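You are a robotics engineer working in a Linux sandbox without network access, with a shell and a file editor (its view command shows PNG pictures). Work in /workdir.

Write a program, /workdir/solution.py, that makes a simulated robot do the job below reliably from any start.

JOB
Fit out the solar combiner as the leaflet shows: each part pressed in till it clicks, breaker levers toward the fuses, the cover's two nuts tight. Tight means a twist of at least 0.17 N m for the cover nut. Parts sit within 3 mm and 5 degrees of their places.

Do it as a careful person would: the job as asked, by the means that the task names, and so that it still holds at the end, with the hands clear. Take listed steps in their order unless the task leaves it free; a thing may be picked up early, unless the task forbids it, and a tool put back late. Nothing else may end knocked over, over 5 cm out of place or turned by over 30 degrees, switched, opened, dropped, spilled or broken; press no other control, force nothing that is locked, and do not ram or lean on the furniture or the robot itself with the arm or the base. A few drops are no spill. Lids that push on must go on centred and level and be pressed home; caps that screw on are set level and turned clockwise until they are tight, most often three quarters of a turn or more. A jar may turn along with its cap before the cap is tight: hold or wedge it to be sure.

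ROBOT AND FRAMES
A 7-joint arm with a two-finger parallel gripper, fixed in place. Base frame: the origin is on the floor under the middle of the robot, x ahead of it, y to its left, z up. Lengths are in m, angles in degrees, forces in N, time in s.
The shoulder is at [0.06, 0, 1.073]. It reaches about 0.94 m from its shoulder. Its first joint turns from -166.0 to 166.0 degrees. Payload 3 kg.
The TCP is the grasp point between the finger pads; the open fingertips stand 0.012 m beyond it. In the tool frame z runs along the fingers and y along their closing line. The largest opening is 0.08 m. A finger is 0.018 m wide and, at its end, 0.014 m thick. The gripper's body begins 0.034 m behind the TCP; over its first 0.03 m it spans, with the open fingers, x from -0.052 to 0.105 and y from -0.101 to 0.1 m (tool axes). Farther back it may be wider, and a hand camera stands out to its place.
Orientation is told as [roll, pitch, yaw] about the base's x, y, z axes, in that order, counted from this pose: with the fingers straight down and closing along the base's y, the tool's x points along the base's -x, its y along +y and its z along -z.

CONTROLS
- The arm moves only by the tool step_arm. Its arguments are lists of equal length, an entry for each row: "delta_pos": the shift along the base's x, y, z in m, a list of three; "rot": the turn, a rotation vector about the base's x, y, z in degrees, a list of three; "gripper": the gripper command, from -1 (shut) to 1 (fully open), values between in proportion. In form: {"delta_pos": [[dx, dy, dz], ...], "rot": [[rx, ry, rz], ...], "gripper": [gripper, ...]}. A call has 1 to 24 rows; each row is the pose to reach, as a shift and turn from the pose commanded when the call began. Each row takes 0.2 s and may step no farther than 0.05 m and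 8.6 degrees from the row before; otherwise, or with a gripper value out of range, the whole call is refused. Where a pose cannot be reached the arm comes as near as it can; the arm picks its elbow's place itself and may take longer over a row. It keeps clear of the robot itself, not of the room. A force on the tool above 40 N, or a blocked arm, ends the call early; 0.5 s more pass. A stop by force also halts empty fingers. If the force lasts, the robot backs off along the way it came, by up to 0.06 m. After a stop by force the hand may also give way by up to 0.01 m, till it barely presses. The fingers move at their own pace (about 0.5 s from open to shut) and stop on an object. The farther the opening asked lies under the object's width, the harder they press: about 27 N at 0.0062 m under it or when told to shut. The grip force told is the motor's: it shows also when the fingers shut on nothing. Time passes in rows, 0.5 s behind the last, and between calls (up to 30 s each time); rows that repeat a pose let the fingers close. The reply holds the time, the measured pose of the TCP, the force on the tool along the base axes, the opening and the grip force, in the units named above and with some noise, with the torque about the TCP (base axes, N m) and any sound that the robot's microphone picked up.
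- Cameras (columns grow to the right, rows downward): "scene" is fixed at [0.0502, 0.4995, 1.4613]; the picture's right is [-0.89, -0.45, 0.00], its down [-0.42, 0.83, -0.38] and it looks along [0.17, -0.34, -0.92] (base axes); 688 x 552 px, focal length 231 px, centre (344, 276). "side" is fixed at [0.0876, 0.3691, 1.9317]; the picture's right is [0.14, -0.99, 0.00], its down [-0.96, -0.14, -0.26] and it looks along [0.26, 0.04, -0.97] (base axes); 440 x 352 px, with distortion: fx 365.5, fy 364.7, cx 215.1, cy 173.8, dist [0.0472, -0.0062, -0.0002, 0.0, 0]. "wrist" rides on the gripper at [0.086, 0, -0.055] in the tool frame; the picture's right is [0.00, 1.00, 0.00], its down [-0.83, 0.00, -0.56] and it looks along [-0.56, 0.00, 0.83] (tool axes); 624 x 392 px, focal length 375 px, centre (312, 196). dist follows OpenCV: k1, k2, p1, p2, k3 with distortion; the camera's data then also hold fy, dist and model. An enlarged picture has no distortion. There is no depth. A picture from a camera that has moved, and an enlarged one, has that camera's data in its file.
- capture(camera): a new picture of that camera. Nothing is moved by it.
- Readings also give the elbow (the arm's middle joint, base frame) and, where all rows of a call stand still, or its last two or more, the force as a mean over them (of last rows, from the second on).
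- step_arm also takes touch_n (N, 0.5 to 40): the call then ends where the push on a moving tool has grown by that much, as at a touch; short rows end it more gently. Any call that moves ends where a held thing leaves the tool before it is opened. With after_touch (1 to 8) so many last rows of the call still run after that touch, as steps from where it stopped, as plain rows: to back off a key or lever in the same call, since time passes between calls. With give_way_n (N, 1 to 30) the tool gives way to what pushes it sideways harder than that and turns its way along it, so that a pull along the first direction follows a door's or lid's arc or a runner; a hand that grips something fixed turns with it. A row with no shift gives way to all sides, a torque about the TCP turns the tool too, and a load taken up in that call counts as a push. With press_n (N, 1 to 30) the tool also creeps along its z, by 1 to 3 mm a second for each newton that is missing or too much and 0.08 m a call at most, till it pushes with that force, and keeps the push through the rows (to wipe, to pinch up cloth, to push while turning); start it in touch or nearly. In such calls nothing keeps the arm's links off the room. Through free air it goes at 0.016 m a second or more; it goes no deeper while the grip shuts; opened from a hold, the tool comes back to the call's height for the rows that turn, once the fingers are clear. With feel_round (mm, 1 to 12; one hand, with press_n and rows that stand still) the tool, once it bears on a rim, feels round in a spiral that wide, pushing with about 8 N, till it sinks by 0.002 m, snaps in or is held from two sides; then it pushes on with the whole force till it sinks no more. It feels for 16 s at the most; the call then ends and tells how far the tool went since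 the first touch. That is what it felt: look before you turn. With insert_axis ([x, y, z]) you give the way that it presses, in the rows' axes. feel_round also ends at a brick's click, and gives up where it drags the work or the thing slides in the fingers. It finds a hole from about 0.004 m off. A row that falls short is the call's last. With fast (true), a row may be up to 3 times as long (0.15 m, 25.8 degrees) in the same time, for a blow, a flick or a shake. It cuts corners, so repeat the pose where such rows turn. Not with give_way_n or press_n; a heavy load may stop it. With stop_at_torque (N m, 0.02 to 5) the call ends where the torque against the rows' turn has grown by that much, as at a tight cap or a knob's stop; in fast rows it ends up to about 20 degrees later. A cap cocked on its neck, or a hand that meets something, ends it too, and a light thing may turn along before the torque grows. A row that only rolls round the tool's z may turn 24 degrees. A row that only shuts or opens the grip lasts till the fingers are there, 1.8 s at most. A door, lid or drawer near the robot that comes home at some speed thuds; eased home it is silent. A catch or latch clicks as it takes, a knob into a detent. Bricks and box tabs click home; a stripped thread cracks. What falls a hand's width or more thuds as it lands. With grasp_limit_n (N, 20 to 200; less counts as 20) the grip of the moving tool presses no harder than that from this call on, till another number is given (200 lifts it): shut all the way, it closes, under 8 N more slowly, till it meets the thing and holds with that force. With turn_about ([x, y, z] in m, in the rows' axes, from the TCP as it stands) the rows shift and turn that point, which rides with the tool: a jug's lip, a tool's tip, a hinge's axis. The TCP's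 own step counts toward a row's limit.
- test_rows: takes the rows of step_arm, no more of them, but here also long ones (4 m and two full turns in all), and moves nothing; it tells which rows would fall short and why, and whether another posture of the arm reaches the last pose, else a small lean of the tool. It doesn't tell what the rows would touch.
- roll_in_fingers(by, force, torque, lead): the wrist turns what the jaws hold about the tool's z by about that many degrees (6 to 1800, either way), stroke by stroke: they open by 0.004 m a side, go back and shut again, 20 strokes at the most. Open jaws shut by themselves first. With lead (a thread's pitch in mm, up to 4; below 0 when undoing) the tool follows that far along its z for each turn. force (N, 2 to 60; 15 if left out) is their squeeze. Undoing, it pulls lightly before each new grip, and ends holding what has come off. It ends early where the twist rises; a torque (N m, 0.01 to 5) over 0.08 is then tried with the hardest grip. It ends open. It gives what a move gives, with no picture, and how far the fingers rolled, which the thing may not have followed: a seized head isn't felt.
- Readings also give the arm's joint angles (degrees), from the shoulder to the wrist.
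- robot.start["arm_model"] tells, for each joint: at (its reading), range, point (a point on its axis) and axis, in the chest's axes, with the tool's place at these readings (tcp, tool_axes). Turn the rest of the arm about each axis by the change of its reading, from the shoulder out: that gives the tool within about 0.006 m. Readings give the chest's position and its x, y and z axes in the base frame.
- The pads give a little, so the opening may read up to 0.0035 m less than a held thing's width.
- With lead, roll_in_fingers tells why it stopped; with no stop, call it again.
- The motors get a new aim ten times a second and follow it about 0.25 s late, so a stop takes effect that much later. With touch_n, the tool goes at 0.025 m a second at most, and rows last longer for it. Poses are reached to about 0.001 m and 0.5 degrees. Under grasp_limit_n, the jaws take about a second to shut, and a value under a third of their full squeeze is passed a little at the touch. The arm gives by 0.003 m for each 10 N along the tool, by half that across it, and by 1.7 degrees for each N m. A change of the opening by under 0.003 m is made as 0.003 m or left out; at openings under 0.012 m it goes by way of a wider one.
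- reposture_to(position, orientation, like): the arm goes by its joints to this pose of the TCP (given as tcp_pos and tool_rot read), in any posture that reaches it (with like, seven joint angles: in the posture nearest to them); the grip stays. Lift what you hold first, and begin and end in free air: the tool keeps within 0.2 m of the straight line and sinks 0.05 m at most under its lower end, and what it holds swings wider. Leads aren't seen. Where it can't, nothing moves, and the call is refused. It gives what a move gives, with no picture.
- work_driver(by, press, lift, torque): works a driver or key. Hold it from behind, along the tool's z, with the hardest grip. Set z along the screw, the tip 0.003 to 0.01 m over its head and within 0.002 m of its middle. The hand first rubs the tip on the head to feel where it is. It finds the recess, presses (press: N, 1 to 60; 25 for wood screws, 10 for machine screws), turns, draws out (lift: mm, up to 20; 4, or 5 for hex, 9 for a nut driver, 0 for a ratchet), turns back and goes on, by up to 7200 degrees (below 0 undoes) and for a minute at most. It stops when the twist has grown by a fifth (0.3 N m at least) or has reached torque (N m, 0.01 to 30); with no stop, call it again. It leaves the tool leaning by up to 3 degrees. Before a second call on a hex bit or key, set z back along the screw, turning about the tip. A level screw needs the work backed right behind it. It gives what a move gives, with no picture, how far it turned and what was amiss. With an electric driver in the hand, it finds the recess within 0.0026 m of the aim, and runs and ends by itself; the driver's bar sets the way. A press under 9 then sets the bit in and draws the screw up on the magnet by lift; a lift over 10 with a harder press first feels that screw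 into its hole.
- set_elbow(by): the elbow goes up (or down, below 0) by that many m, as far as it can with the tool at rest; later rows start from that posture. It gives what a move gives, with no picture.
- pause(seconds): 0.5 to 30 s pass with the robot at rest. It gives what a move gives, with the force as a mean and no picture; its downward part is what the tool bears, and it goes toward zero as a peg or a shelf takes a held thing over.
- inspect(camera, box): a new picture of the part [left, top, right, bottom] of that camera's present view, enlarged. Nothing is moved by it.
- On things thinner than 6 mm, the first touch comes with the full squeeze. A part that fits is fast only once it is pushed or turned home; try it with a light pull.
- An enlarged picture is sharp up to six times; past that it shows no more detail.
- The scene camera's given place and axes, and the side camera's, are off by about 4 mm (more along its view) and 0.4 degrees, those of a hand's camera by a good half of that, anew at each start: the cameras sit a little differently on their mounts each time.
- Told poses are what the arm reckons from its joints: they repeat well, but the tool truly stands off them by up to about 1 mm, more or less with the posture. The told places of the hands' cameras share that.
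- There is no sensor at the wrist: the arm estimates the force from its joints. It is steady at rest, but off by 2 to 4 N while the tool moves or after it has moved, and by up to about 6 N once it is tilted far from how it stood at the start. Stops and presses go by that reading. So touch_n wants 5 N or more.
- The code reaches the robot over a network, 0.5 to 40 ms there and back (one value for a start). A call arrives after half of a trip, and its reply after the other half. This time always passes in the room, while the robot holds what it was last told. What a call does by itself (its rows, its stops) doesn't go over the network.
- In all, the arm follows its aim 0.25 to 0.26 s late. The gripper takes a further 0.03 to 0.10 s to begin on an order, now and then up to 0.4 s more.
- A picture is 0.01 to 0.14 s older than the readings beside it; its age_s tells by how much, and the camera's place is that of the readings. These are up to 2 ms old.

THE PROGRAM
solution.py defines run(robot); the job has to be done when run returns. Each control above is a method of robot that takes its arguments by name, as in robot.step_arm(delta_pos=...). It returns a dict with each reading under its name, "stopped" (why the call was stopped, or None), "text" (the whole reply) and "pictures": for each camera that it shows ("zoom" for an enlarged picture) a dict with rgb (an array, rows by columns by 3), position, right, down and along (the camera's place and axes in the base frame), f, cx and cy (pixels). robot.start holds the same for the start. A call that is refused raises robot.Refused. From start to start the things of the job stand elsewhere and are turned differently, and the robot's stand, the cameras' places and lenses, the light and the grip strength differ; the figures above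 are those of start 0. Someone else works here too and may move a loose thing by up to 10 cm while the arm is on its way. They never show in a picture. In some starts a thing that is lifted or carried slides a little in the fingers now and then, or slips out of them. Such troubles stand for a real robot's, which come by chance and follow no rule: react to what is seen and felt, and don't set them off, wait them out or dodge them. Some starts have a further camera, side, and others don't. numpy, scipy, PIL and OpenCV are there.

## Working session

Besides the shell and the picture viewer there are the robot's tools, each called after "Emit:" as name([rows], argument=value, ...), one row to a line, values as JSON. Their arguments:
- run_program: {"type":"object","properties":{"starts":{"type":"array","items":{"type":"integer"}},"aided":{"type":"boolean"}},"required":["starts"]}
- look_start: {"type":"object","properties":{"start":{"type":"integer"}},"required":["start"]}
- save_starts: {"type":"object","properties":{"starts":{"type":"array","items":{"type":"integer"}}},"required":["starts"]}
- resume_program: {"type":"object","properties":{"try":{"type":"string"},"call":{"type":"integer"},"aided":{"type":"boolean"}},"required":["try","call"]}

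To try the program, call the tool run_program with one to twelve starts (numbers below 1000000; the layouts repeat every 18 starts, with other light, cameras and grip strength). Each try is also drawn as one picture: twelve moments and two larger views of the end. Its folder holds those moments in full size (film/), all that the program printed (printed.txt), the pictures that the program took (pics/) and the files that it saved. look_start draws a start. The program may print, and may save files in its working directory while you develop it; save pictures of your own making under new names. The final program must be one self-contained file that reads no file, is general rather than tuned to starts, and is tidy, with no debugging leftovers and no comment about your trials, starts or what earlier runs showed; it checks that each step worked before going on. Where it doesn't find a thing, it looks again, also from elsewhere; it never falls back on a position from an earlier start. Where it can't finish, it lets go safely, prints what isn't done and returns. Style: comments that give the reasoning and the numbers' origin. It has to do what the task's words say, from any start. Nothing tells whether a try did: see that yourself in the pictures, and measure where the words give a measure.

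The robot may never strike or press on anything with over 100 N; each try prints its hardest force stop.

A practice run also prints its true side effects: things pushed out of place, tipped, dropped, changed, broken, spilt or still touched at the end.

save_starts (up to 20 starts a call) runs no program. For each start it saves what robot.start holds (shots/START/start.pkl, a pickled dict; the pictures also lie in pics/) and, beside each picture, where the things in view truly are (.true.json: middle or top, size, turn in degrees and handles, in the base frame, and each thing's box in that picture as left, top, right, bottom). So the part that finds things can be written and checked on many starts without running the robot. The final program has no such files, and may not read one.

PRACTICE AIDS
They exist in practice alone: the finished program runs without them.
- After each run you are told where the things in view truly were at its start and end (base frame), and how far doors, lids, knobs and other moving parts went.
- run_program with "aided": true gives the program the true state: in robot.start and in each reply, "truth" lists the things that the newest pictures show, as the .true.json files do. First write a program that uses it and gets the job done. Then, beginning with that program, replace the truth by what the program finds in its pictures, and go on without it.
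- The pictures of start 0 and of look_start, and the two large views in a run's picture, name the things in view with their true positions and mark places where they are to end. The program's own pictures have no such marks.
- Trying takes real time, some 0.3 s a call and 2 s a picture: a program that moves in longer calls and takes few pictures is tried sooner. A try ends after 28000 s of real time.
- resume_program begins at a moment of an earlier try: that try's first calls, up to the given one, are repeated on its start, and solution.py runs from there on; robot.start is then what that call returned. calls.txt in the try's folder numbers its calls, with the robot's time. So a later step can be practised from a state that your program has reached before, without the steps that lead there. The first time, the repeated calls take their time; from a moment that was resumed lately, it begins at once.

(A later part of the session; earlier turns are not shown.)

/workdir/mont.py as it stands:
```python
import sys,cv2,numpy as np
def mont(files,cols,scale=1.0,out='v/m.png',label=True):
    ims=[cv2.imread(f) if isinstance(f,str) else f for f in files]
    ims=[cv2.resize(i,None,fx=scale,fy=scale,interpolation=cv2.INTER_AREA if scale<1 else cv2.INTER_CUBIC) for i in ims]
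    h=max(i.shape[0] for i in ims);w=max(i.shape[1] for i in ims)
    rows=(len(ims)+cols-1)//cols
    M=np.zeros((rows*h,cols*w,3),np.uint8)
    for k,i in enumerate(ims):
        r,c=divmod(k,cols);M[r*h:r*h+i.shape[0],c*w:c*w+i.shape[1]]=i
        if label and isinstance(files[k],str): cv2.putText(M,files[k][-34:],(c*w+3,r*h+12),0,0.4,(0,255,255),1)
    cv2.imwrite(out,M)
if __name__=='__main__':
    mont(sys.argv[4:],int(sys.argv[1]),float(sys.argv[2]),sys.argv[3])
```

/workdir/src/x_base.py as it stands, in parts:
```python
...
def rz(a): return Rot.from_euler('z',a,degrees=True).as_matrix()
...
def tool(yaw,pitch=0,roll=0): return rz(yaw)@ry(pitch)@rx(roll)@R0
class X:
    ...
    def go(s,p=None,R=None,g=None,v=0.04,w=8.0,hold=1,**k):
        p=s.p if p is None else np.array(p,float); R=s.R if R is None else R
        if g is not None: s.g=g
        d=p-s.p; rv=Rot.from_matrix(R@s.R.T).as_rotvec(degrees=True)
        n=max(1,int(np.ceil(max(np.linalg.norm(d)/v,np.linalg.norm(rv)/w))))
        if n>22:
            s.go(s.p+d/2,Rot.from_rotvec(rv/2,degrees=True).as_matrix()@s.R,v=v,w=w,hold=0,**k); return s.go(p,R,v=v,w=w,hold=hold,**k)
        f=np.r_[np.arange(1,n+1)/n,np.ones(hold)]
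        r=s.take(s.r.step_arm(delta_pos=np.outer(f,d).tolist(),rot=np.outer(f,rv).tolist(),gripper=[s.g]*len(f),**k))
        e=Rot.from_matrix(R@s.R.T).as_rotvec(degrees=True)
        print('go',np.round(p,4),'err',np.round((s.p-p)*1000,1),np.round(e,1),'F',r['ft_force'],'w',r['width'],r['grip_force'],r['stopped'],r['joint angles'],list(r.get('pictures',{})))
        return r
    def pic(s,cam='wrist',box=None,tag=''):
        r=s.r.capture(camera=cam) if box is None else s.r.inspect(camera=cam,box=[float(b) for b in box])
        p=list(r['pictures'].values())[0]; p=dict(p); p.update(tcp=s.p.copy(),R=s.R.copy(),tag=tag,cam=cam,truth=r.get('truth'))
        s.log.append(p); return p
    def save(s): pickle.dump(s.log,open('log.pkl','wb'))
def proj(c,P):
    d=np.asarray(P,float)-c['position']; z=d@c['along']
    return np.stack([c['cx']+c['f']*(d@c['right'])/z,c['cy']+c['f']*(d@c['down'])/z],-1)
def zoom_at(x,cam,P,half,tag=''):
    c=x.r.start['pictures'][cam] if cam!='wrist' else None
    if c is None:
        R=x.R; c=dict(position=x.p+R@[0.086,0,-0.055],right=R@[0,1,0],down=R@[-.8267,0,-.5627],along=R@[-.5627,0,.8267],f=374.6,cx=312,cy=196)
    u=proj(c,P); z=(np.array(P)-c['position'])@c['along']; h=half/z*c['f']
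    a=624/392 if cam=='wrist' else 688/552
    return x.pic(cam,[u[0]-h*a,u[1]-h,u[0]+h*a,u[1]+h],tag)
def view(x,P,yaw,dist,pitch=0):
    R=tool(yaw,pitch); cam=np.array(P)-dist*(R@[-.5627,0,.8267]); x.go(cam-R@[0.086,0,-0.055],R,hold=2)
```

Emit:
run_program(starts=[8])

```text
start 8: the program crashed; ended at 6 s after 4 calls; force stops 0; side effects: none; picture: runs/004_start8/film.png
truly, at the start (base frame, m): clear cover middle [0.644, 0.236, 0.787], turned -31.0 degrees; blue string fuse middle [0.008, 0.592, 0.755], turned -44.0 degrees; yellow string fuse middle [0.037, 0.564, 0.755], turned -44.0 degrees; yellow string fuse middle [0.094, 0.508, 0.755], turned -44.0 degrees; blue string fuse middle [0.065, 0.536, 0.755], turned -44.0 degrees; fuse guard middle [0.092, 0.821, 0.766], turned 111.0 degrees; red surge plug middle [0.245, 0.759, 0.749], turned 71.0 degrees; circuit breaker middle [0.402, 0.173, 0.777], turned -57.0 degrees; green surge plug middle [-0.069, 0.709, 0.749], turned -5.0 degrees; circuit breaker middle [0.485, 0.122, 0.777], turned -41.0 degrees; red surge plug middle [0.406, 0.595, 0.749], turned -64.0 degrees; circuit breaker middle [0.524, 0.059, 0.777], turned -49.0 degrees; comb bar middle [0.192, 0.665, 0.746], turned -106.0 degrees; cover nut middle [0.285, 0.639, 0.752], turned -5.0 degrees; cover nut middle [0.076, 0.707, 0.752], turned -36.0 degrees; leaflet middle [0.528, 0.686, 0.873], turned -46.0 degrees
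truly, at the end (base frame, m): clear cover middle [0.644, 0.236, 0.787], turned -31.0 degrees; blue string fuse middle [0.008, 0.592, 0.755], turned -44.0 degrees; yellow string fuse middle [0.037, 0.564, 0.755], turned -44.0 degrees; yellow string fuse middle [0.094, 0.508, 0.755], turned -44.0 degrees; blue string fuse middle [0.065, 0.536, 0.755], turned -44.0 degrees; fuse guard middle [0.092, 0.821, 0.766], turned 111.0 degrees; red surge plug middle [0.245, 0.759, 0.749], turned 71.0 degrees; circuit breaker middle [0.402, 0.173, 0.777], turned -57.0 degrees; green surge plug middle [-0.069, 0.709, 0.749], turned -5.0 degrees; circuit breaker middle [0.485, 0.122, 0.777], turned -41.0 degrees; red surge plug middle [0.406, 0.595, 0.749], turned -64.0 degrees; circuit breaker middle [0.524, 0.059, 0.777], turned -49.0 degrees; comb bar middle [0.192, 0.665, 0.746], turned -106.0 degrees; cover nut middle [0.285, 0.639, 0.752], turned -5.0 degrees; cover nut middle [0.076, 0.707, 0.752], turned -36.0 degrees
go [0.3  0.45 1.1 ] err [ 0.1 -0.3  0. ] [0. 0. 0.] F [-0.3, -0.5, 1.4] w 0.0799 0.0 None [61.4, -7.7, 0.5, 123.1, 0.1, 64.6, 61.8] []
go [0.3  0.45 1.1 ] err [ 0.3  0.1 -0.3] [-0.   0.1 -0.2] F [-0.8, -0.4, 0.3] w 0.0799 0.0 None [64.1, -7.6, -2.0, 123.0, -0.4, 64.6, -27.9] []
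go [0.36 0.42 1.2 ] err [-0.2  0.3  0.3] [-0.2  0.1  0.1] F [0.4, -3.2, -1.7] w 0.0799 0.1 None [60.1, -4.2, 6.7, 107.2, -32.9, 88.4, 21.2] []
t: 6.4
tcp_pos: [0.3598, 0.4203, 1.2003]
tool_rot: [-35.0, -0.2, 49.9]
ft_force: [0.4, -3.2, -1.7]
mean force: [0.08, -3.25, -1.21]
moment: [0.5, -0.31, -0.09]
width: 0.0799
grip_force: 0.1
joint angles: [60.1, -4.2, 6.7, 107.2, -32.9, 88.4, 21.2]
elbow: [0.081, 0.0561, 1.394]
joints allow a turn about the tool's z of: [90.0, -230.0]
chest position: [-0.0002, 0.0, 1.0729]
chest axes: [[1.0, 0.0, 0.0], [0.0, 1.0, 0.0], [0.0, 0.0, 1.0]]
Traceback (most recent call last):
  File "solution.py", line 54, in run
    zoom_at(x,'scene',x.p+x.R@[0,0,-0.06],0.13)
    ~~~~~~~^^^^^^^^^^^^^^^^^^^^^^^^^^^^^^^^^^^^
  File "solution.py", line 42, in zoom_at
    return x.pic(cam,[u[0]-h*a,u[1]-h,u[0]+h*a,u[1]+h],tag)
           ~~~~~^^^^^^^^^^^^^^^^^^^^^^^^^^^^^^^^^^^^^^^^^^^
  File "solution.py", line 29, in pic
    r=s.r.capture(camera=cam) if box is None else s.r.inspect(camera=cam,box=[float(b) for b in box])
                                                  ~~~~~~~~~~~^^^^^^^^^^^^^^^^^^^^^^^^^^^^^^^^^^^^^^^^
Refused: -466.351885275771 is not a number from 0 to 552
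```

```bash
cd /workdir; python3 - <<'E'
s=open('src/x_base.py').read()
s=s.replace("""    return x.pic(cam,[u[0]-h*a,u[1]-h,u[0]+h*a,u[1]+h],tag)""","""    W,H=(624,392) if cam=='wrist' else (688,552)
    h=min(h,H/2-.1); u=np.clip(u,[h*a,h],[W-h*a,H-h])
    return x.pic(cam,np.clip([u[0]-h*a,u[1]-h,u[0]+h*a,u[1]+h],0,[W,H,W,H]),tag)""")
open('src/x_base.py','w').write(s)
E
cat > src/e1.py <<'E'
def run(robot):
    x=X(robot)
    c=robot.start['pictures']['scene']
    P=np.array([0.39,0.28,1.0])
    los=c['position']-(P+[0,0,0.06]); el=np.degrees(np.arctan2(los[2],np.hypot(*los[:2]))); print(el)
    for R in (tool(0,0,el),tool(0,0,el-25),tool(90,-el,0),tool(-90,el,0),tool(0,0,el+45)):
        x.go(P,R,hold=2)
        zoom_at(x,'scene',x.p+x.R@[0.02,0,-0.06],0.10)
    x.go(P,tool(0,0,el),hold=2,g=0)
    zoom_at(x,'scene',x.p+x.R@[0.0,0,-0.02],0.05)
    x.go(P,tool(90,-el,0),hold=2)
    zoom_at(x,'scene',x.p+x.R@[0.0,0,-0.02],0.05)
    x.save()
E
cat src/x_base.py src/e1.py > solution.py
```

```text
(no output)
```

Emit:
run_program(starts=[17], aided=true)

```text
start 17: the program ran to its end; ended at 17 s after 15 calls; force stops 0; side effects: none; picture: runs/005_start17/film.png
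truly, at the start (base frame, m): clear cover middle [0.73, 0.143, 0.787], turned 133.0 degrees; blue string fuse middle [0.189, 0.642, 0.755], turned -73.0 degrees; yellow string fuse middle [0.201, 0.604, 0.755], turned -73.0 degrees; yellow string fuse middle [0.224, 0.527, 0.755], turned -73.0 degrees; blue string fuse middle [0.212, 0.566, 0.755], turned -73.0 degrees; fuse guard middle [0.353, 0.7, 0.766], turned 156.0 degrees; red surge plug middle [0.094, 0.765, 0.749], turned 58.0 degrees; circuit breaker middle [0.495, 0.103, 0.777], turned -42.0 degrees; green surge plug middle [0.068, 0.719, 0.749], turned 139.0 degrees; circuit breaker middle [0.499, 0.193, 0.777], turned -51.0 degrees; red surge plug middle [0.103, 0.463, 0.749], turned 63.0 degrees; circuit breaker middle [0.59, 0.03, 0.777], turned -79.0 degrees; comb bar middle [0.423, 0.556, 0.746], turned -72.0 degrees; cover nut middle [0.263, 0.291, 0.752], turned -84.0 degrees; cover nut middle [0.278, 0.405, 0.752], turned 123.0 degrees; leaflet middle [0.673, 0.57, 0.873], turned -57.0 degrees
truly, at the end (base frame, m): clear cover middle [0.73, 0.143, 0.787], turned 133.0 degrees; blue string fuse middle [0.189, 0.642, 0.755], turned -73.0 degrees; yellow string fuse middle [0.201, 0.604, 0.755], turned -73.0 degrees; yellow string fuse middle [0.224, 0.527, 0.755], turned -73.0 degrees; blue string fuse middle [0.212, 0.566, 0.755], turned -73.0 degrees; fuse guard middle [0.353, 0.7, 0.766], turned 156.0 degrees; red surge plug middle [0.094, 0.765, 0.749], turned 58.0 degrees; circuit breaker middle [0.495, 0.103, 0.777], turned -42.0 degrees; green surge plug middle [0.068, 0.719, 0.749], turned 139.0 degrees; circuit breaker middle [0.499, 0.193, 0.777], turned -51.0 degrees; red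 surge plug middle [0.103, 0.463, 0.749], turned 63.0 degrees; circuit breaker middle [0.59, 0.03, 0.777], turned -79.0 degrees; comb bar middle [0.423, 0.556, 0.746], turned -72.0 degrees; cover nut middle [0.263, 0.291, 0.752], turned -84.0 degrees; cover nut middle [0.278, 0.405, 0.752], turned 123.0 degrees; fuse board middle [0.214, 0.56, 0.749], turned -73.0 degrees
33.14816327752323
go [0.39 0.28 1.  ] err [-0.2  0.1  0.4] [ 0.1 -0.1 -0. ] F [-0.4, -0.7, -2.7] w 0.08 0.1 None [49.3, -20.1, -13.5, 156.3, 45.6, 31.2, -1.5] []
go [0.39 0.28 1.  ] err [-0.4 -0.1 -0.7] [-0.4  0.   0.2] F [1.9, 0.8, -0.4] w 0.08 0.1 None [36.8, -16.5, 1.9, 149.6, 10.7, 42.0, 31.2] []
go [0.39 0.28 1.  ] err [ 0.7 -0.1  0.2] [-0.1  0.4 -0.1] F [0.5, 0.1, -1.7] w 0.08 0.0 None [70.7, -24.4, -35.9, 158.1, 30.8, 25.1, -81.6] []
go [0.3903 0.28   1.0001] err [-0.1 -0.2 -0.2] [-0.1 -0.1 -0.1] F [1.2, -0.6, -2.4] w 0.08 0.0 None [85.5, -32.1, -54.4, 159.4, 6.5, 22.0, -154.5] []
go [0.39 0.28 1.  ] err [0.4 0.2 0.1] [-0.4  0.1  0.4] F [1.7, -0.4, 0.2] w 0.08 0.0 None [100.8, -53.8, -76.6, 156.4, -46.3, 30.6, -206.8] []
go [0.39 0.28 1.  ] err [ 1.9  0.2 -0.5] [ 25.3 -55.5  38.6] F [-0.3, -0.2, -2.9] w 0.08 0.0 None [102.9, -93.7, -87.9, 157.7, -91.2, 49.4, -208.9] []
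go [0.39 0.28 1.  ] err [ 3.1  0.6 -0.7] [-14.5 -36.4  56.6] F [-1.0, -1.1, -3.2] w 0.04 0.1 None [103.2, -95.1, -88.0, 157.5, -91.8, 50.6, -208.9] []
go [0.39 0.28 1.  ] err [ 3.   0.7 -0.7] [-14.4 -95.9 123.9] F [-0.6, -2.3, -2.0] w 0.04 0.1 None [103.2, -93.8, -87.9, 157.6, -91.7, 49.7, -208.8] []
```

```bash
cd /workdir; ls runs/005_start17; cat > dv.py <<'E'
import pickle,numpy as np,cv2,sys
sys.path.insert(0,'src')
from mont import mont
from x_base import *
def load(run):
    import glob
    return pickle.load(open(glob.glob(f'runs/{run}*/log.pkl')[0],'rb'))
def rect(c,O,U,V,ur,vr,ppm,grid=0.01,gain=1.0):
    """resample picture on plane O+uU+vV, v up; grid lines"""
    u=np.arange(ur[0],ur[1],1/ppm); v=np.arange(vr[1],vr[0],-1/ppm)
    P=np.array(O)+u[None,:,None]*np.array(U)+v[:,None,None]*np.array(V)
    q=proj(c,P).astype(np.float32)-0.5
    im=cv2.remap(np.ascontiguousarray(c['rgb'][...,::-1]),q[...,0],q[...,1],cv2.INTER_CUBIC)
    if gain!=1: im=(255*(im/255.)**(1/gain)).astype(np.uint8)
    if grid:
        o=im.copy()
        for k in range(int(np.ceil(ur[0]/grid)),int(ur[1]/grid)+1):
            X=int(round((k*grid-ur[0])*ppm)); cv2.line(o,(X,0),(X,im.shape[0]),(0,255,255) if k%5==0 else (0,200,0),1); cv2.putText(im,str(round(k*grid*1000)),(X+1,im.shape[0]-3),0,0.33,(0,255,255),1)
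        for k in range(int(np.ceil(vr[0]/grid)),int(vr[1]/grid)+1):
            Y=int(round((vr[1]-k*grid)*ppm)); cv2.line(o,(0,Y),(im.shape[1],Y),(0,255,255) if k%5==0 else (0,200,0),1); cv2.putText(im,str(round(k*grid*1000)),(1,Y-1),0,0.33,(0,255,255),1)
        im=cv2.addWeighted(im,0.75,o,0.25,0)
    return im
E
python3 - <<'E'
from dv import *
L=load('005')
ims=[rect(L[0],L[0]['tcp'],L[0]['R'][:,0],-L[0]['R'][:,2],(-0.09,0.13),(-0.03,0.16),3500)]
ims+=[rect(L[k],L[k]['tcp'],L[k]['R'][:,1],-L[k]['R'][:,2],(-0.11,0.11),(-0.03,0.16),3500) for k in (2,3)]
ims+=[L[1]['rgb'][...,::-1].copy()]
mont(ims,2)
E
```

```text
calls.txt
film
film.png
log.pkl
pics
printed.txt
solution.py
```

View /workdir/v/m.png

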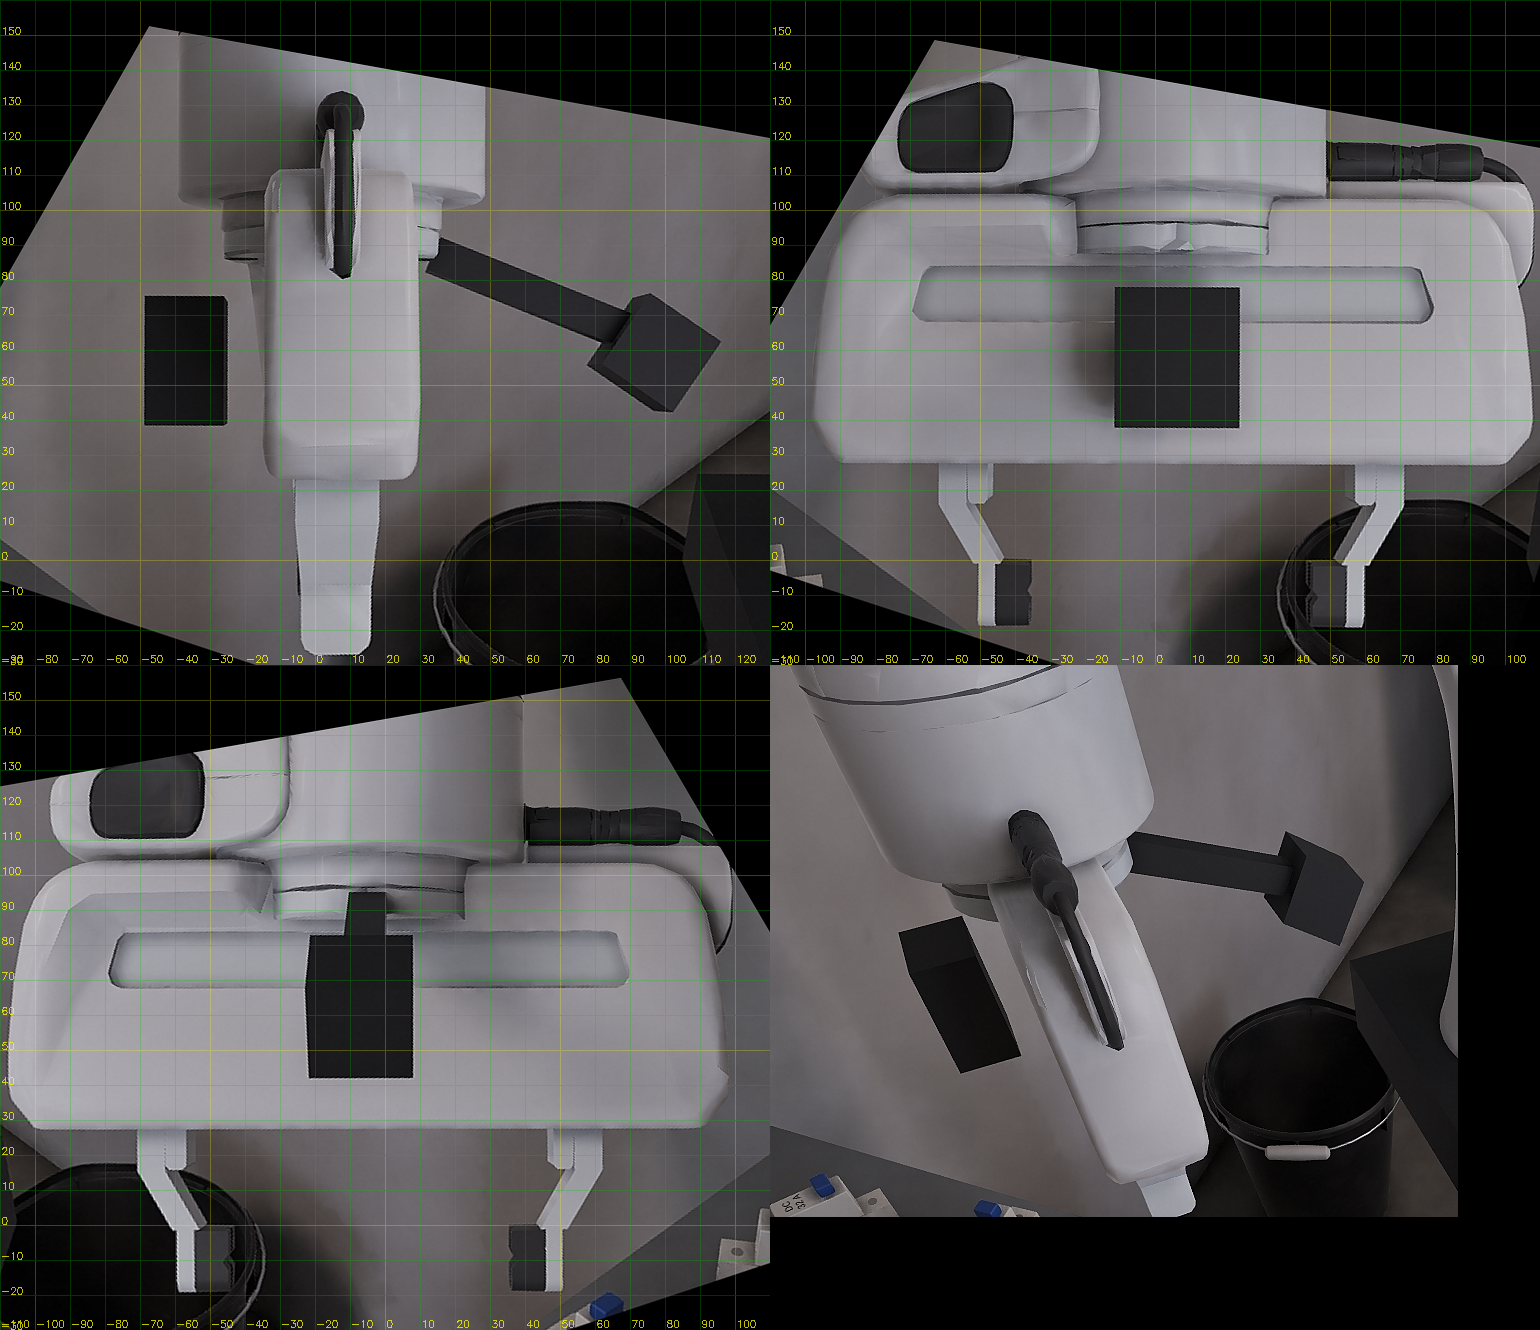

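```bash
cd /workdir
python3 - <<'E'
import pickle,numpy as np
c=pickle.load(open('shots/12/start.pkl','rb'))['pictures']['scene']
def bp(u,v,z):
    d=c['along']+(u-c['cx'])/c['f']*c['right']+(v-c['cy'])/c['f']*c['down']; return c['position']+d*(z-c['position'][2])/d[2]
P=np.array([bp(*q,0.77) for q in [(318,331),(409,364),(388,457),(285,408)]]);print(P,P.mean(0)); d=P[0]-P[1]+P[3]-P[2]; print(np.degrees(np.arctan2(d[1],d[0])))
E
```

```text
[[0.37606577 0.42019234 0.77      ]
 [0.19793158 0.58803356 0.77      ]
 [0.33557018 0.73835924 0.77      ]
 [0.5098901  0.56140443 0.77      ]] [0.35486441 0.57699739 0.77      ]
-44.37073019190483
```

```bash
cd /workdir; cat > src/e2.py <<'E'
def run(robot):
    x=X(robot)
    B=np.array([0.355,0.577,0.76]); by=-44.4
    def bp(a,b,c=0): return B+rz(by)@[a,b,c]
    for dy,pitch in ((0,25),(0,0),(90,10),(180,10),(-90,10)):
        view(x,B,by+90+dy,0.30,pitch)
        x.pic(tag='box')
        zoom_at(x,'wrist',B,0.10,'box')
        for q in ((-0.04,0.035),(0.045,0.04),(0,-0.045)):
            zoom_at(x,'wrist',bp(*q),0.045,'box')
    T={}
    for t in robot.start['truth']: T.setdefault(t['name'],[]).append(t)
    def around(t,dirs,half,dist=0.2,pitch=0):
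        P=np.array(t['centre']); az=np.degrees(np.arctan2(P[1],P[0]))
        x.go(x.p*[1,1,0]+[0,0,0.95])
        for d in sorted(((t['yaw']+a-az+110)%360-110+az) for a in dirs):
            if d-az>200: continue
            view(x,P,d,dist,pitch); zoom_at(x,'wrist',P,half,t['name'])
    around(T['green surge plug'][0],(20,110,200,290),0.035,0.2,-10)
    around(T['comb bar'][0],(20,110,200,290),0.035,0.2,-10)
    around(T['circuit breaker'][0],(10,100,190,280),0.055,0.24,-10)
    around(T['cover nut'][0],(10,190),0.02,0.2,-15)
    around(T['fuse guard'][0],(10,100,),0.07,0.24,-10)
    around(T['blue string fuse'][1],(0,90),0.07,0.22,0)
    around(T['clear cover'][0],(0,90),0.15,0.36,0)
    x.save()
E
sed -i "s/^        print('go'/        if r['stopped'] or np.abs(s.p-p).max()>0.003 or np.abs(e).max()>1.5 or VERB: print('go'/; s/^R0=/VERB=0\nR0=/" src/x_base.py
cat src/x_base.py src/e2.py > solution.py
```

```text
(no output)
```

Emit:
run_program(starts=[12], aided=true)

```text
start 12: the program ran to its end; ended at 68 s after 69 calls; force stops 0; side effects: none; picture: runs/006_start12/film.png
truly, at the start (base frame, m): clear cover middle [0.593, 0.437, 0.787], turned 49.0 degrees; blue string fuse middle [0.02, 0.772, 0.755], turned -45.0 degrees; yellow string fuse middle [0.049, 0.743, 0.755], turned -45.0 degrees; yellow string fuse middle [0.105, 0.687, 0.755], turned -45.0 degrees; blue string fuse middle [0.077, 0.715, 0.755], turned -45.0 degrees; fuse guard middle [0.198, 0.852, 0.766], turned 141.0 degrees; red surge plug middle [0.259, 0.752, 0.749], turned -136.0 degrees; circuit breaker middle [0.355, 0.371, 0.777], turned -57.0 degrees; green surge plug middle [-0.007, 0.681, 0.749], turned -135.0 degrees; circuit breaker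 middle [0.398, 0.338, 0.777], turned -27.0 degrees; red surge plug middle [-0.081, 0.731, 0.749], turned -135.0 degrees; circuit breaker middle [0.519, 0.249, 0.777], turned -46.0 degrees; comb bar middle [0.193, 0.448, 0.746], turned -87.0 degrees; cover nut middle [0.098, 0.806, 0.752], turned 141.0 degrees; cover nut middle [0.405, 0.749, 0.752], turned 131.0 degrees
truly, at the end (base frame, m): clear cover middle [0.593, 0.437, 0.787], turned 49.0 degrees; blue string fuse middle [0.02, 0.772, 0.755], turned -45.0 degrees; yellow string fuse middle [0.049, 0.743, 0.755], turned -45.0 degrees; yellow string fuse middle [0.105, 0.687, 0.755], turned -45.0 degrees; blue string fuse middle [0.077, 0.715, 0.755], turned -45.0 degrees; fuse guard middle [0.198, 0.852, 0.766], turned 141.0 degrees; red surge plug middle [0.259, 0.752, 0.749], turned -136.0 degrees; circuit breaker middle [0.355, 0.371, 0.777], turned -57.0 degrees; green surge plug middle [-0.007, 0.681, 0.749], turned -135.0 degrees; circuit breaker middle [0.398, 0.338, 0.777], turned -27.0 degrees; red surge plug middle [-0.081, 0.731, 0.749], turned -135.0 degrees; circuit breaker middle [0.519, 0.249, 0.777], turned -46.0 degrees; comb bar middle [0.193, 0.448, 0.746], turned -87.0 degrees; cover nut middle [0.098, 0.806, 0.752], turned 141.0 degrees; cover nut middle [0.405, 0.749, 0.752], turned 131.0 degrees
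go [0.3207 0.6106 0.9645] err [4.5 0.3 0.3] [-0.6  0.   4.3] F [-0.8, 3.1, 0.0] w 0.0801 0.2 None [4.8, 86.7, 97.4, 97.0, -81.0, 87.6, -208.9] []
go [-0.0261  0.6399  0.8531] err [347.7 -28.7  95.1] [  3.1 -23.5 111.9] F [-0.2, 0.3, -1.1] w 0.0801 0.1 None [6.0, 95.3, 101.9, 97.5, -89.1, 93.4, -208.5] []
go [0.1513 0.4303 0.8501] err [-37.2  80.6  27.5] [ 0.1 -0.1 39.2] F [-0.9, -0.9, -0.9] w 0.0801 0.1 None [9.2, 78.2, 88.7, 126.3, -85.8, 90.7, -208.7] []
go [0.2107 0.4063 0.8501] err [-96.8 104.7  27.5] [3.000e-01 1.000e-01 1.293e+02] F [-1.0, -0.9, -1.0] w 0.0801 0.1 None [9.2, 78.2, 88.7, 126.3, -85.8, 90.8, -208.6] []
go [0.3015 0.3211 0.9097] err [ 3.  93.2 -0.5] [ 0.1 -0.2 81.7] F [-1.9, 1.6, 0.3] w 0.0801 0.1 None [-19.1, 91.3, 97.7, 132.3, -90.5, 105.3, -208.8] []
go [0.4049 0.3175 0.9097] err [-100.4   97.    -0.6] [  0.2   0.  171.7] F [-1.7, 1.9, 0.2] w 0.0801 0.1 None [-19.0, 91.2, 97.7, 132.2, -90.4, 105.3, -208.7] []
go [0.262  0.8165 0.8987] err [-44.9 -14.9  19.2] [-1.1 -1.9  0.1] F [0.2, 0.5, -2.2] w 0.0801 0.0 None [62.9, 82.8, 72.1, 23.2, -59.6, 84.8, -66.5] []
go [0.2335 0.916  0.8987] err [ -16.2 -114.5   19.4] [ 0.6 -2.4 89.7] F [-1.2, 0.6, 0.7] w 0.0801 0.1 None [62.5, 82.6, 72.0, 23.9, -59.4, 84.6, -66.7] []
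```

```bash
cd /workdir; python3 - <<'E'
from dv import *
L=load('006')
print([(i,l['tag'],round(l['f'])) for i,l in enumerate(L)])
def g(i,gain=1.5): return (255*(L[i]['rgb'][...,::-1]/255.)**(1/gain)).astype(np.uint8)
mont([g(i) for i in (1,2,3,4,7,8,9,12,14)],3)
mont([g(i) for i in range(25,len(L))],4,0.8,out='v/m2.png')
E
```

```text
[(0, 'box', 375), (1, 'box', 588), (2, 'box', 1331), (3, 'box', 1335), (4, 'box', 1276), (5, 'box', 375), (6, 'box', 588), (7, 'box', 1392), (8, 'box', 1405), (9, 'box', 1194), (10, 'box', 375), (11, 'box', 589), (12, 'box', 1378), (13, 'box', 1228), (14, 'box', 1308), (15, 'box', 375), (16, 'box', 587), (17, 'box', 1242), (18, 'box', 1232), (19, 'box', 1386), (20, 'box', 375), (21, 'box', 587), (22, 'box', 1230), (23, 'box', 1379), (24, 'box', 1309), (25, 'green surge plug', 918), (26, 'green surge plug', 1121), (27, 'green surge plug', 1117), (28, 'comb bar', 1418), (29, 'comb bar', 1420), (30, 'comb bar', 1124), (31, 'circuit breaker', 857), (32, 'circuit breaker', 838), (33, 'circuit breaker', 838), (34, 'circuit breaker', 856), (35, 'cover nut', 1960), (36, 'fuse guard', 639), (37, 'fuse guard', 640), (38, 'blue string fuse', 613), (39, 'clear cover', 470), (40, 'clear cover', 469)]
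```

View /workdir/v/m.png

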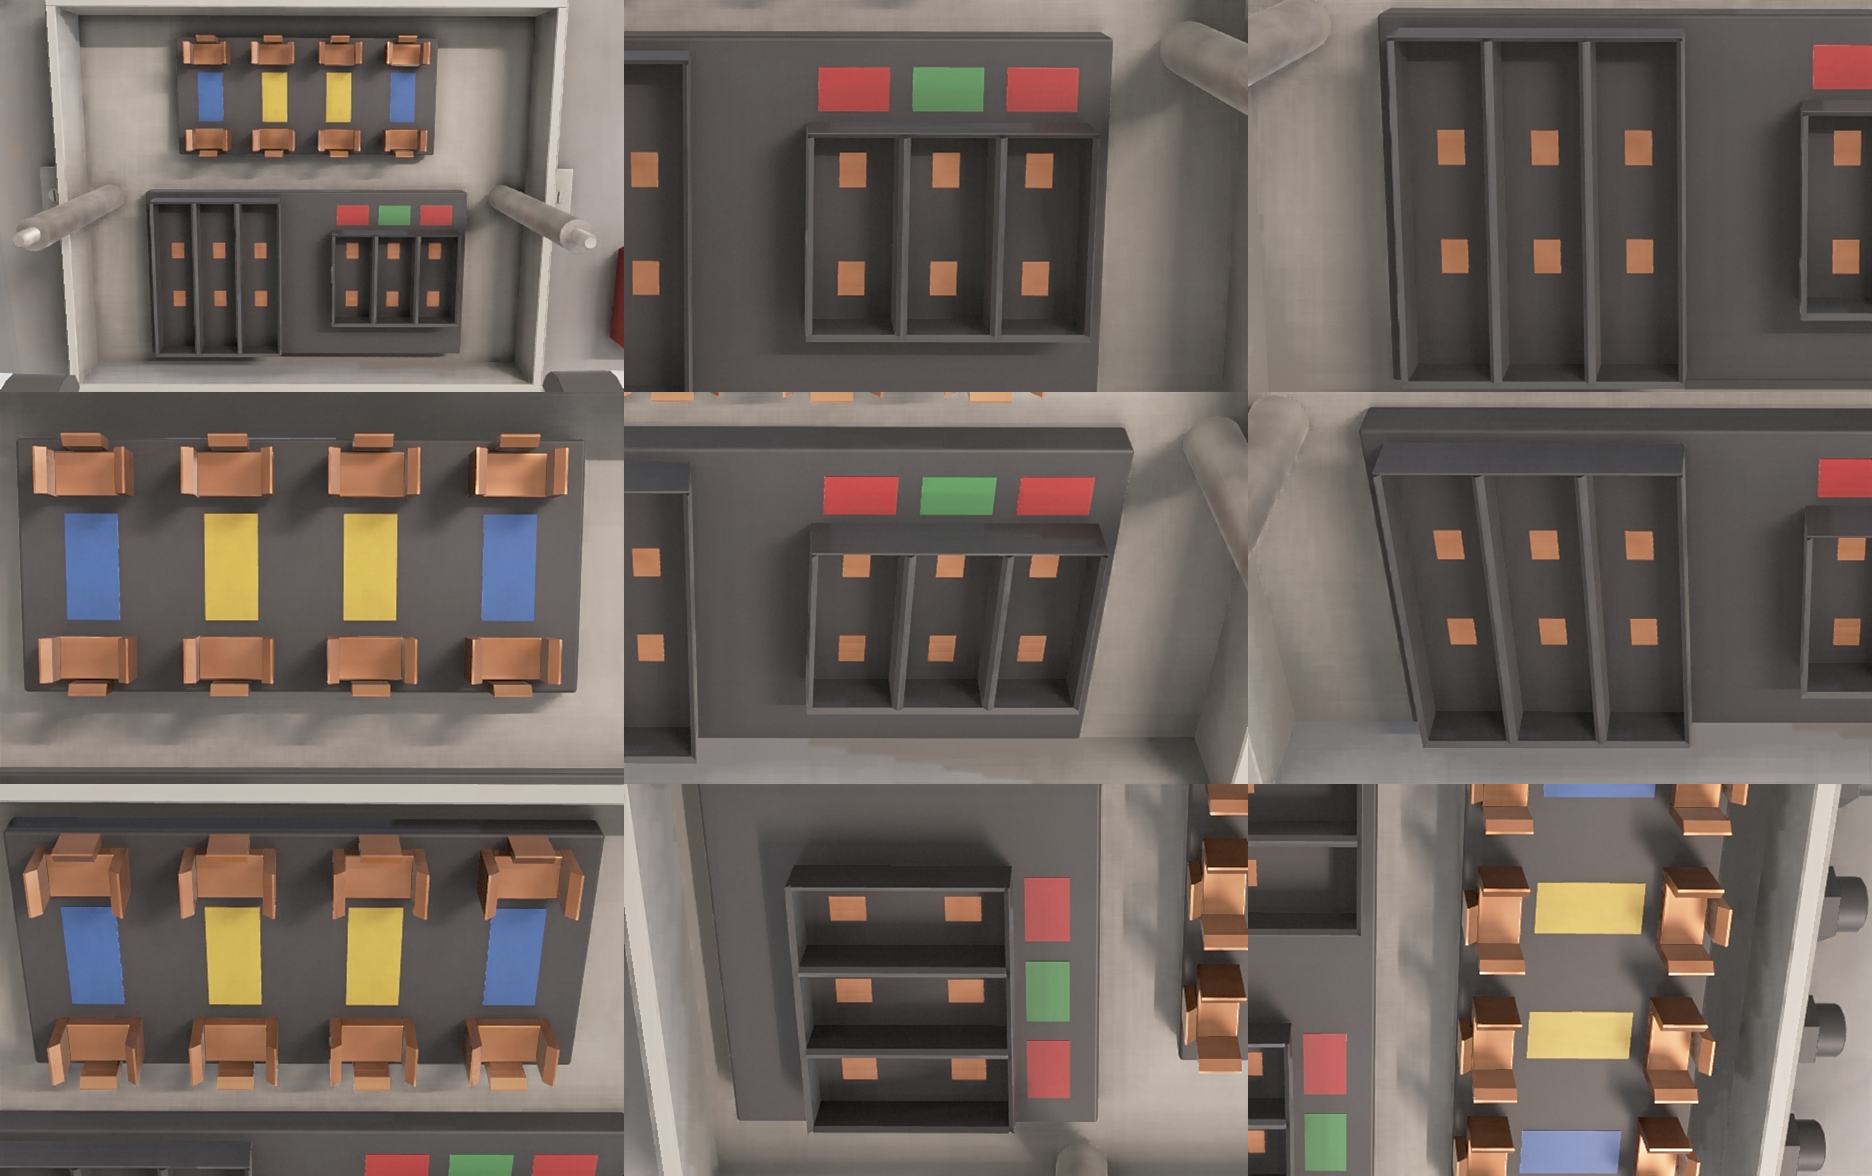

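View /workdir/v/m2.png

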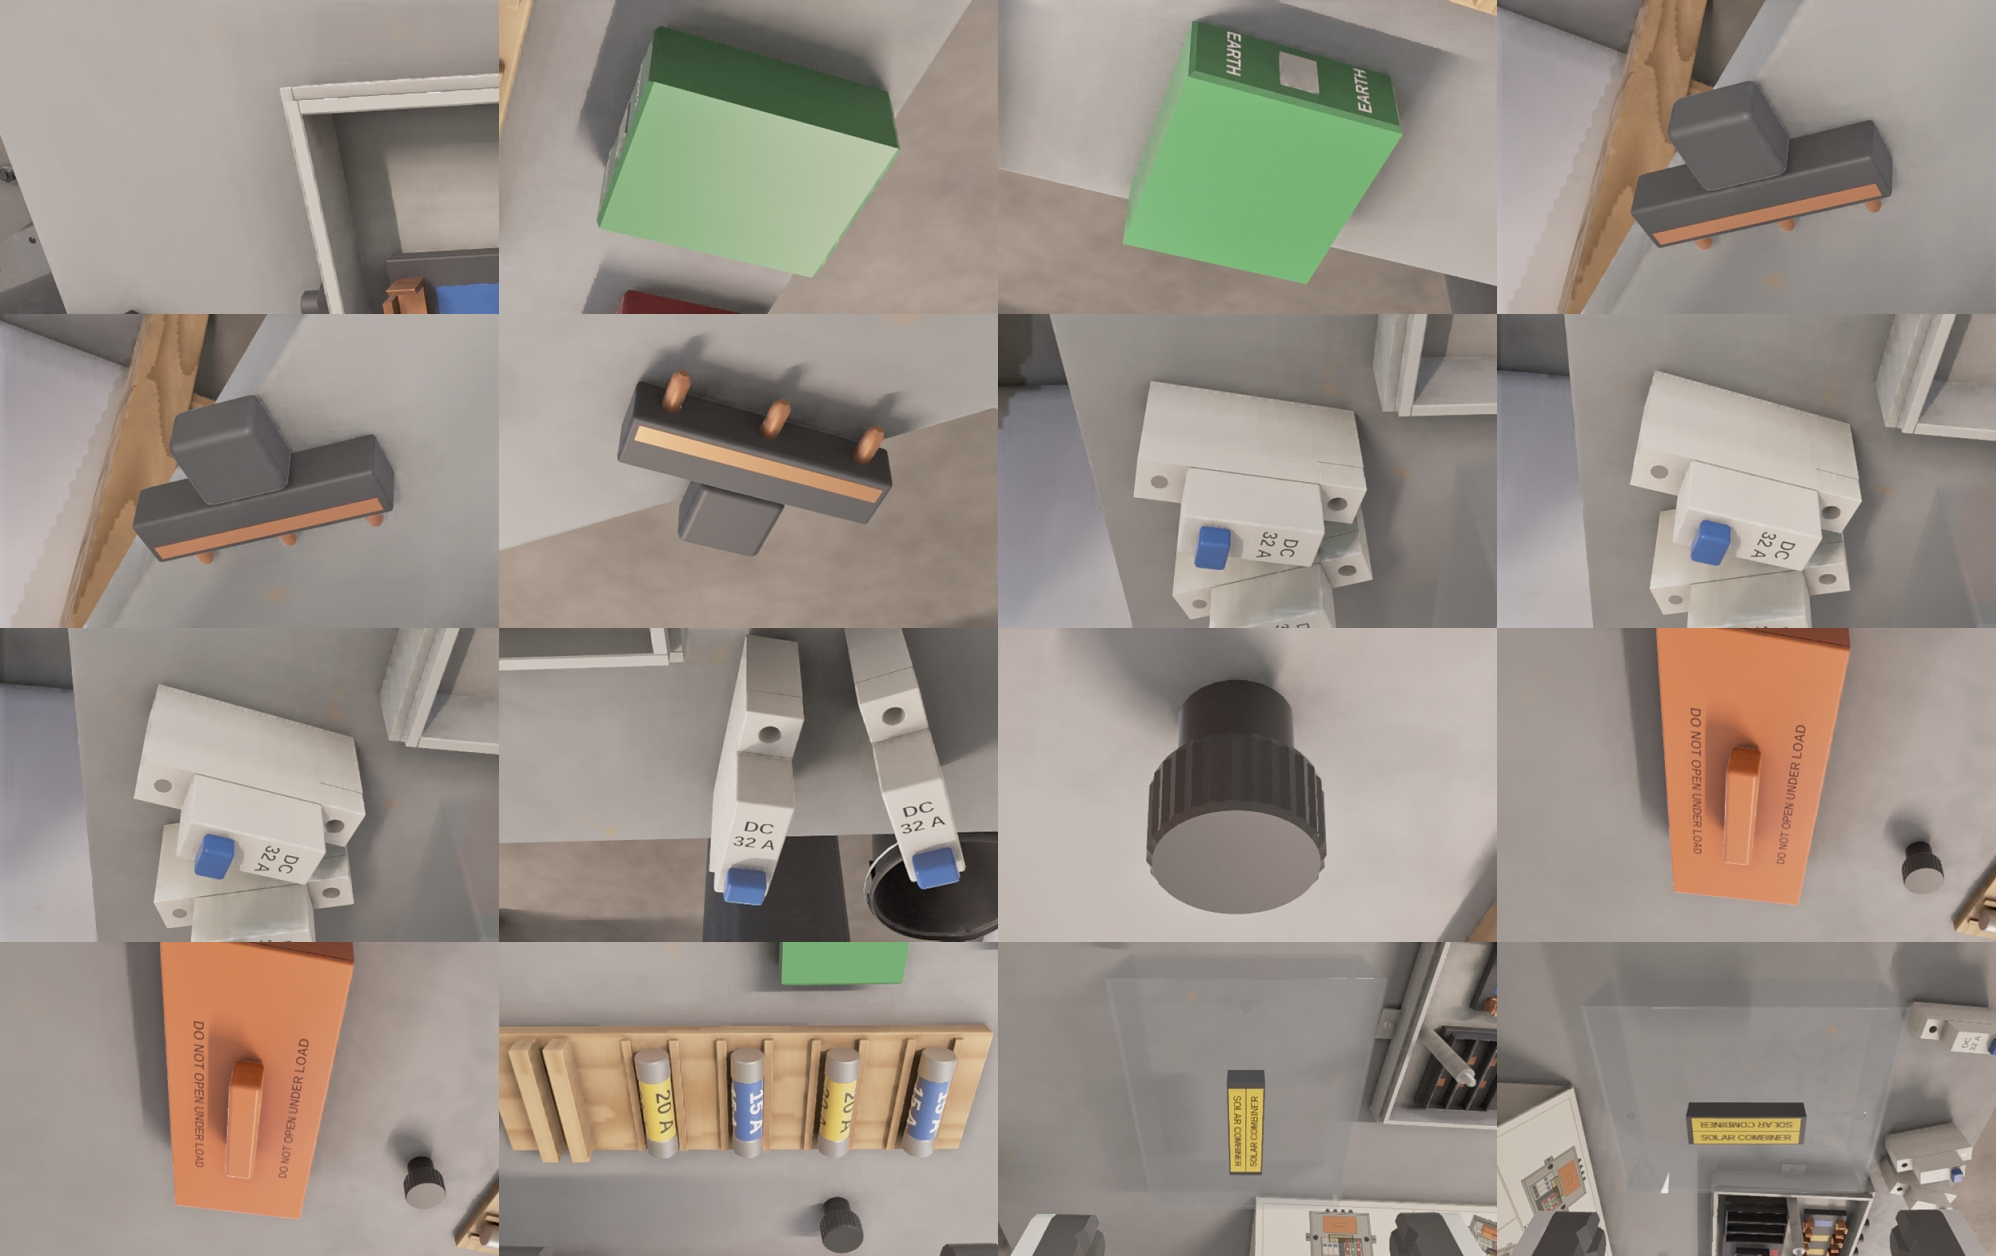

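```bash
cd /workdir; cat > ba.py <<'E'
from dv import *
from scipy.optimize import least_squares
from scipy import ndimage as ni
L=load('006')[:25]
def blobs(c):
    im=c['rgb'].astype(np.float32); r,g,b=im[...,0],im[...,1],im[...,2]; s=r+g+b+1
    M={'r':((r-np.maximum(g,b))/s>0.2)&(g<b*1.25),'g':(g-np.maximum(r,b))/s>0.08,'b':(b-np.maximum(r,g))/s>0.1,'y':((g-b)/s>0.17)&(g>0.7*r)}
    out=[]
    for k,m in M.items():
        m=cv2.morphologyEx(m.astype(np.uint8),cv2.MORPH_OPEN,np.ones((3,3)))
        for ct in cv2.findContours(m,cv2.RETR_EXTERNAL,cv2.CHAIN_APPROX_NONE)[0]:
            a=cv2.contourArea(ct); x,y,w,h=cv2.boundingRect(ct)
            if a<(0.006*c['f']/0.3)**2 or x<2 or y<2 or x+w>622 or y+h>390: continue
            mm=cv2.moments(ct); out.append((k,mm['m10']/a+.5 if mm['m00']>0 else 0,mm['m01']/a+.5,a))
    return out
B=np.array([0.355,0.577,0.74]); by=-44.4
def bp(c,u,v,z):
    d=c['along']+(u-c['cx'])/c['f']*c['right']+(v-c['cy'])/c['f']*c['down']; return c['position']+d*(z-c['position'][2])/d[2]
if __name__=='__main__':
  for i in (1,6,11,16,21):
    print(i,[(k,np.round(rz(-by)@(bp(L[i],u,v,0.752)-B)*1000)[:2].tolist(),round(a)) for k,u,v,a in blobs(L[i])])
E
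python3 ba.py
```

```text
1 [('r', [-66.0, 12.0], 634), ('r', [-22.0, 12.0], 646), ('g', [-44.0, 12.0], 627), ('b', [-47.0, -50.0], 1206), ('b', [52.0, -51.0], 1246), ('y', [-43.0, 12.0], 448), ('y', [-14.0, -50.0], 1201), ('y', [19.0, -50.0], 1229)]
6 [('r', [-66.0, 14.0], 536), ('r', [-22.0, 14.0], 540), ('g', [-44.0, 14.0], 534), ('b', [-47.0, -47.0], 1284), ('b', [51.0, -48.0], 1302), ('y', [-44.0, 15.0], 393), ('y', [-14.0, -47.0], 1292), ('y', [19.0, -47.0], 1280)]
11 [('r', [-70.0, 10.0], 467), ('r', [-26.0, 9.0], 539), ('g', [-48.0, 9.0], 430), ('b', [-51.0, -52.0], 712), ('b', [47.0, -53.0], 1190), ('y', [-48.0, 8.0], 168), ('y', [-18.0, -52.0], 634), ('y', [15.0, -52.0], 878)]
16 [('r', [-22.0, 4.0], 480), ('r', [-66.0, 5.0], 490), ('g', [-44.0, 5.0], 416), ('b', [51.0, -57.0], 838), ('b', [-47.0, -56.0], 790), ('y', [18.0, -56.0], 844), ('y', [-14.0, -56.0], 737)]
21 [('r', [-17.0, 9.0], 670), ('r', [-61.0, 10.0], 792), ('g', [-39.0, 10.0], 707), ('b', [57.0, -53.0], 888), ('b', [-42.0, -52.0], 1264), ('y', [24.0, -52.0], 992), ('y', [-9.0, -52.0], 1104), ('y', [-39.0, 10.0], 532)]
```

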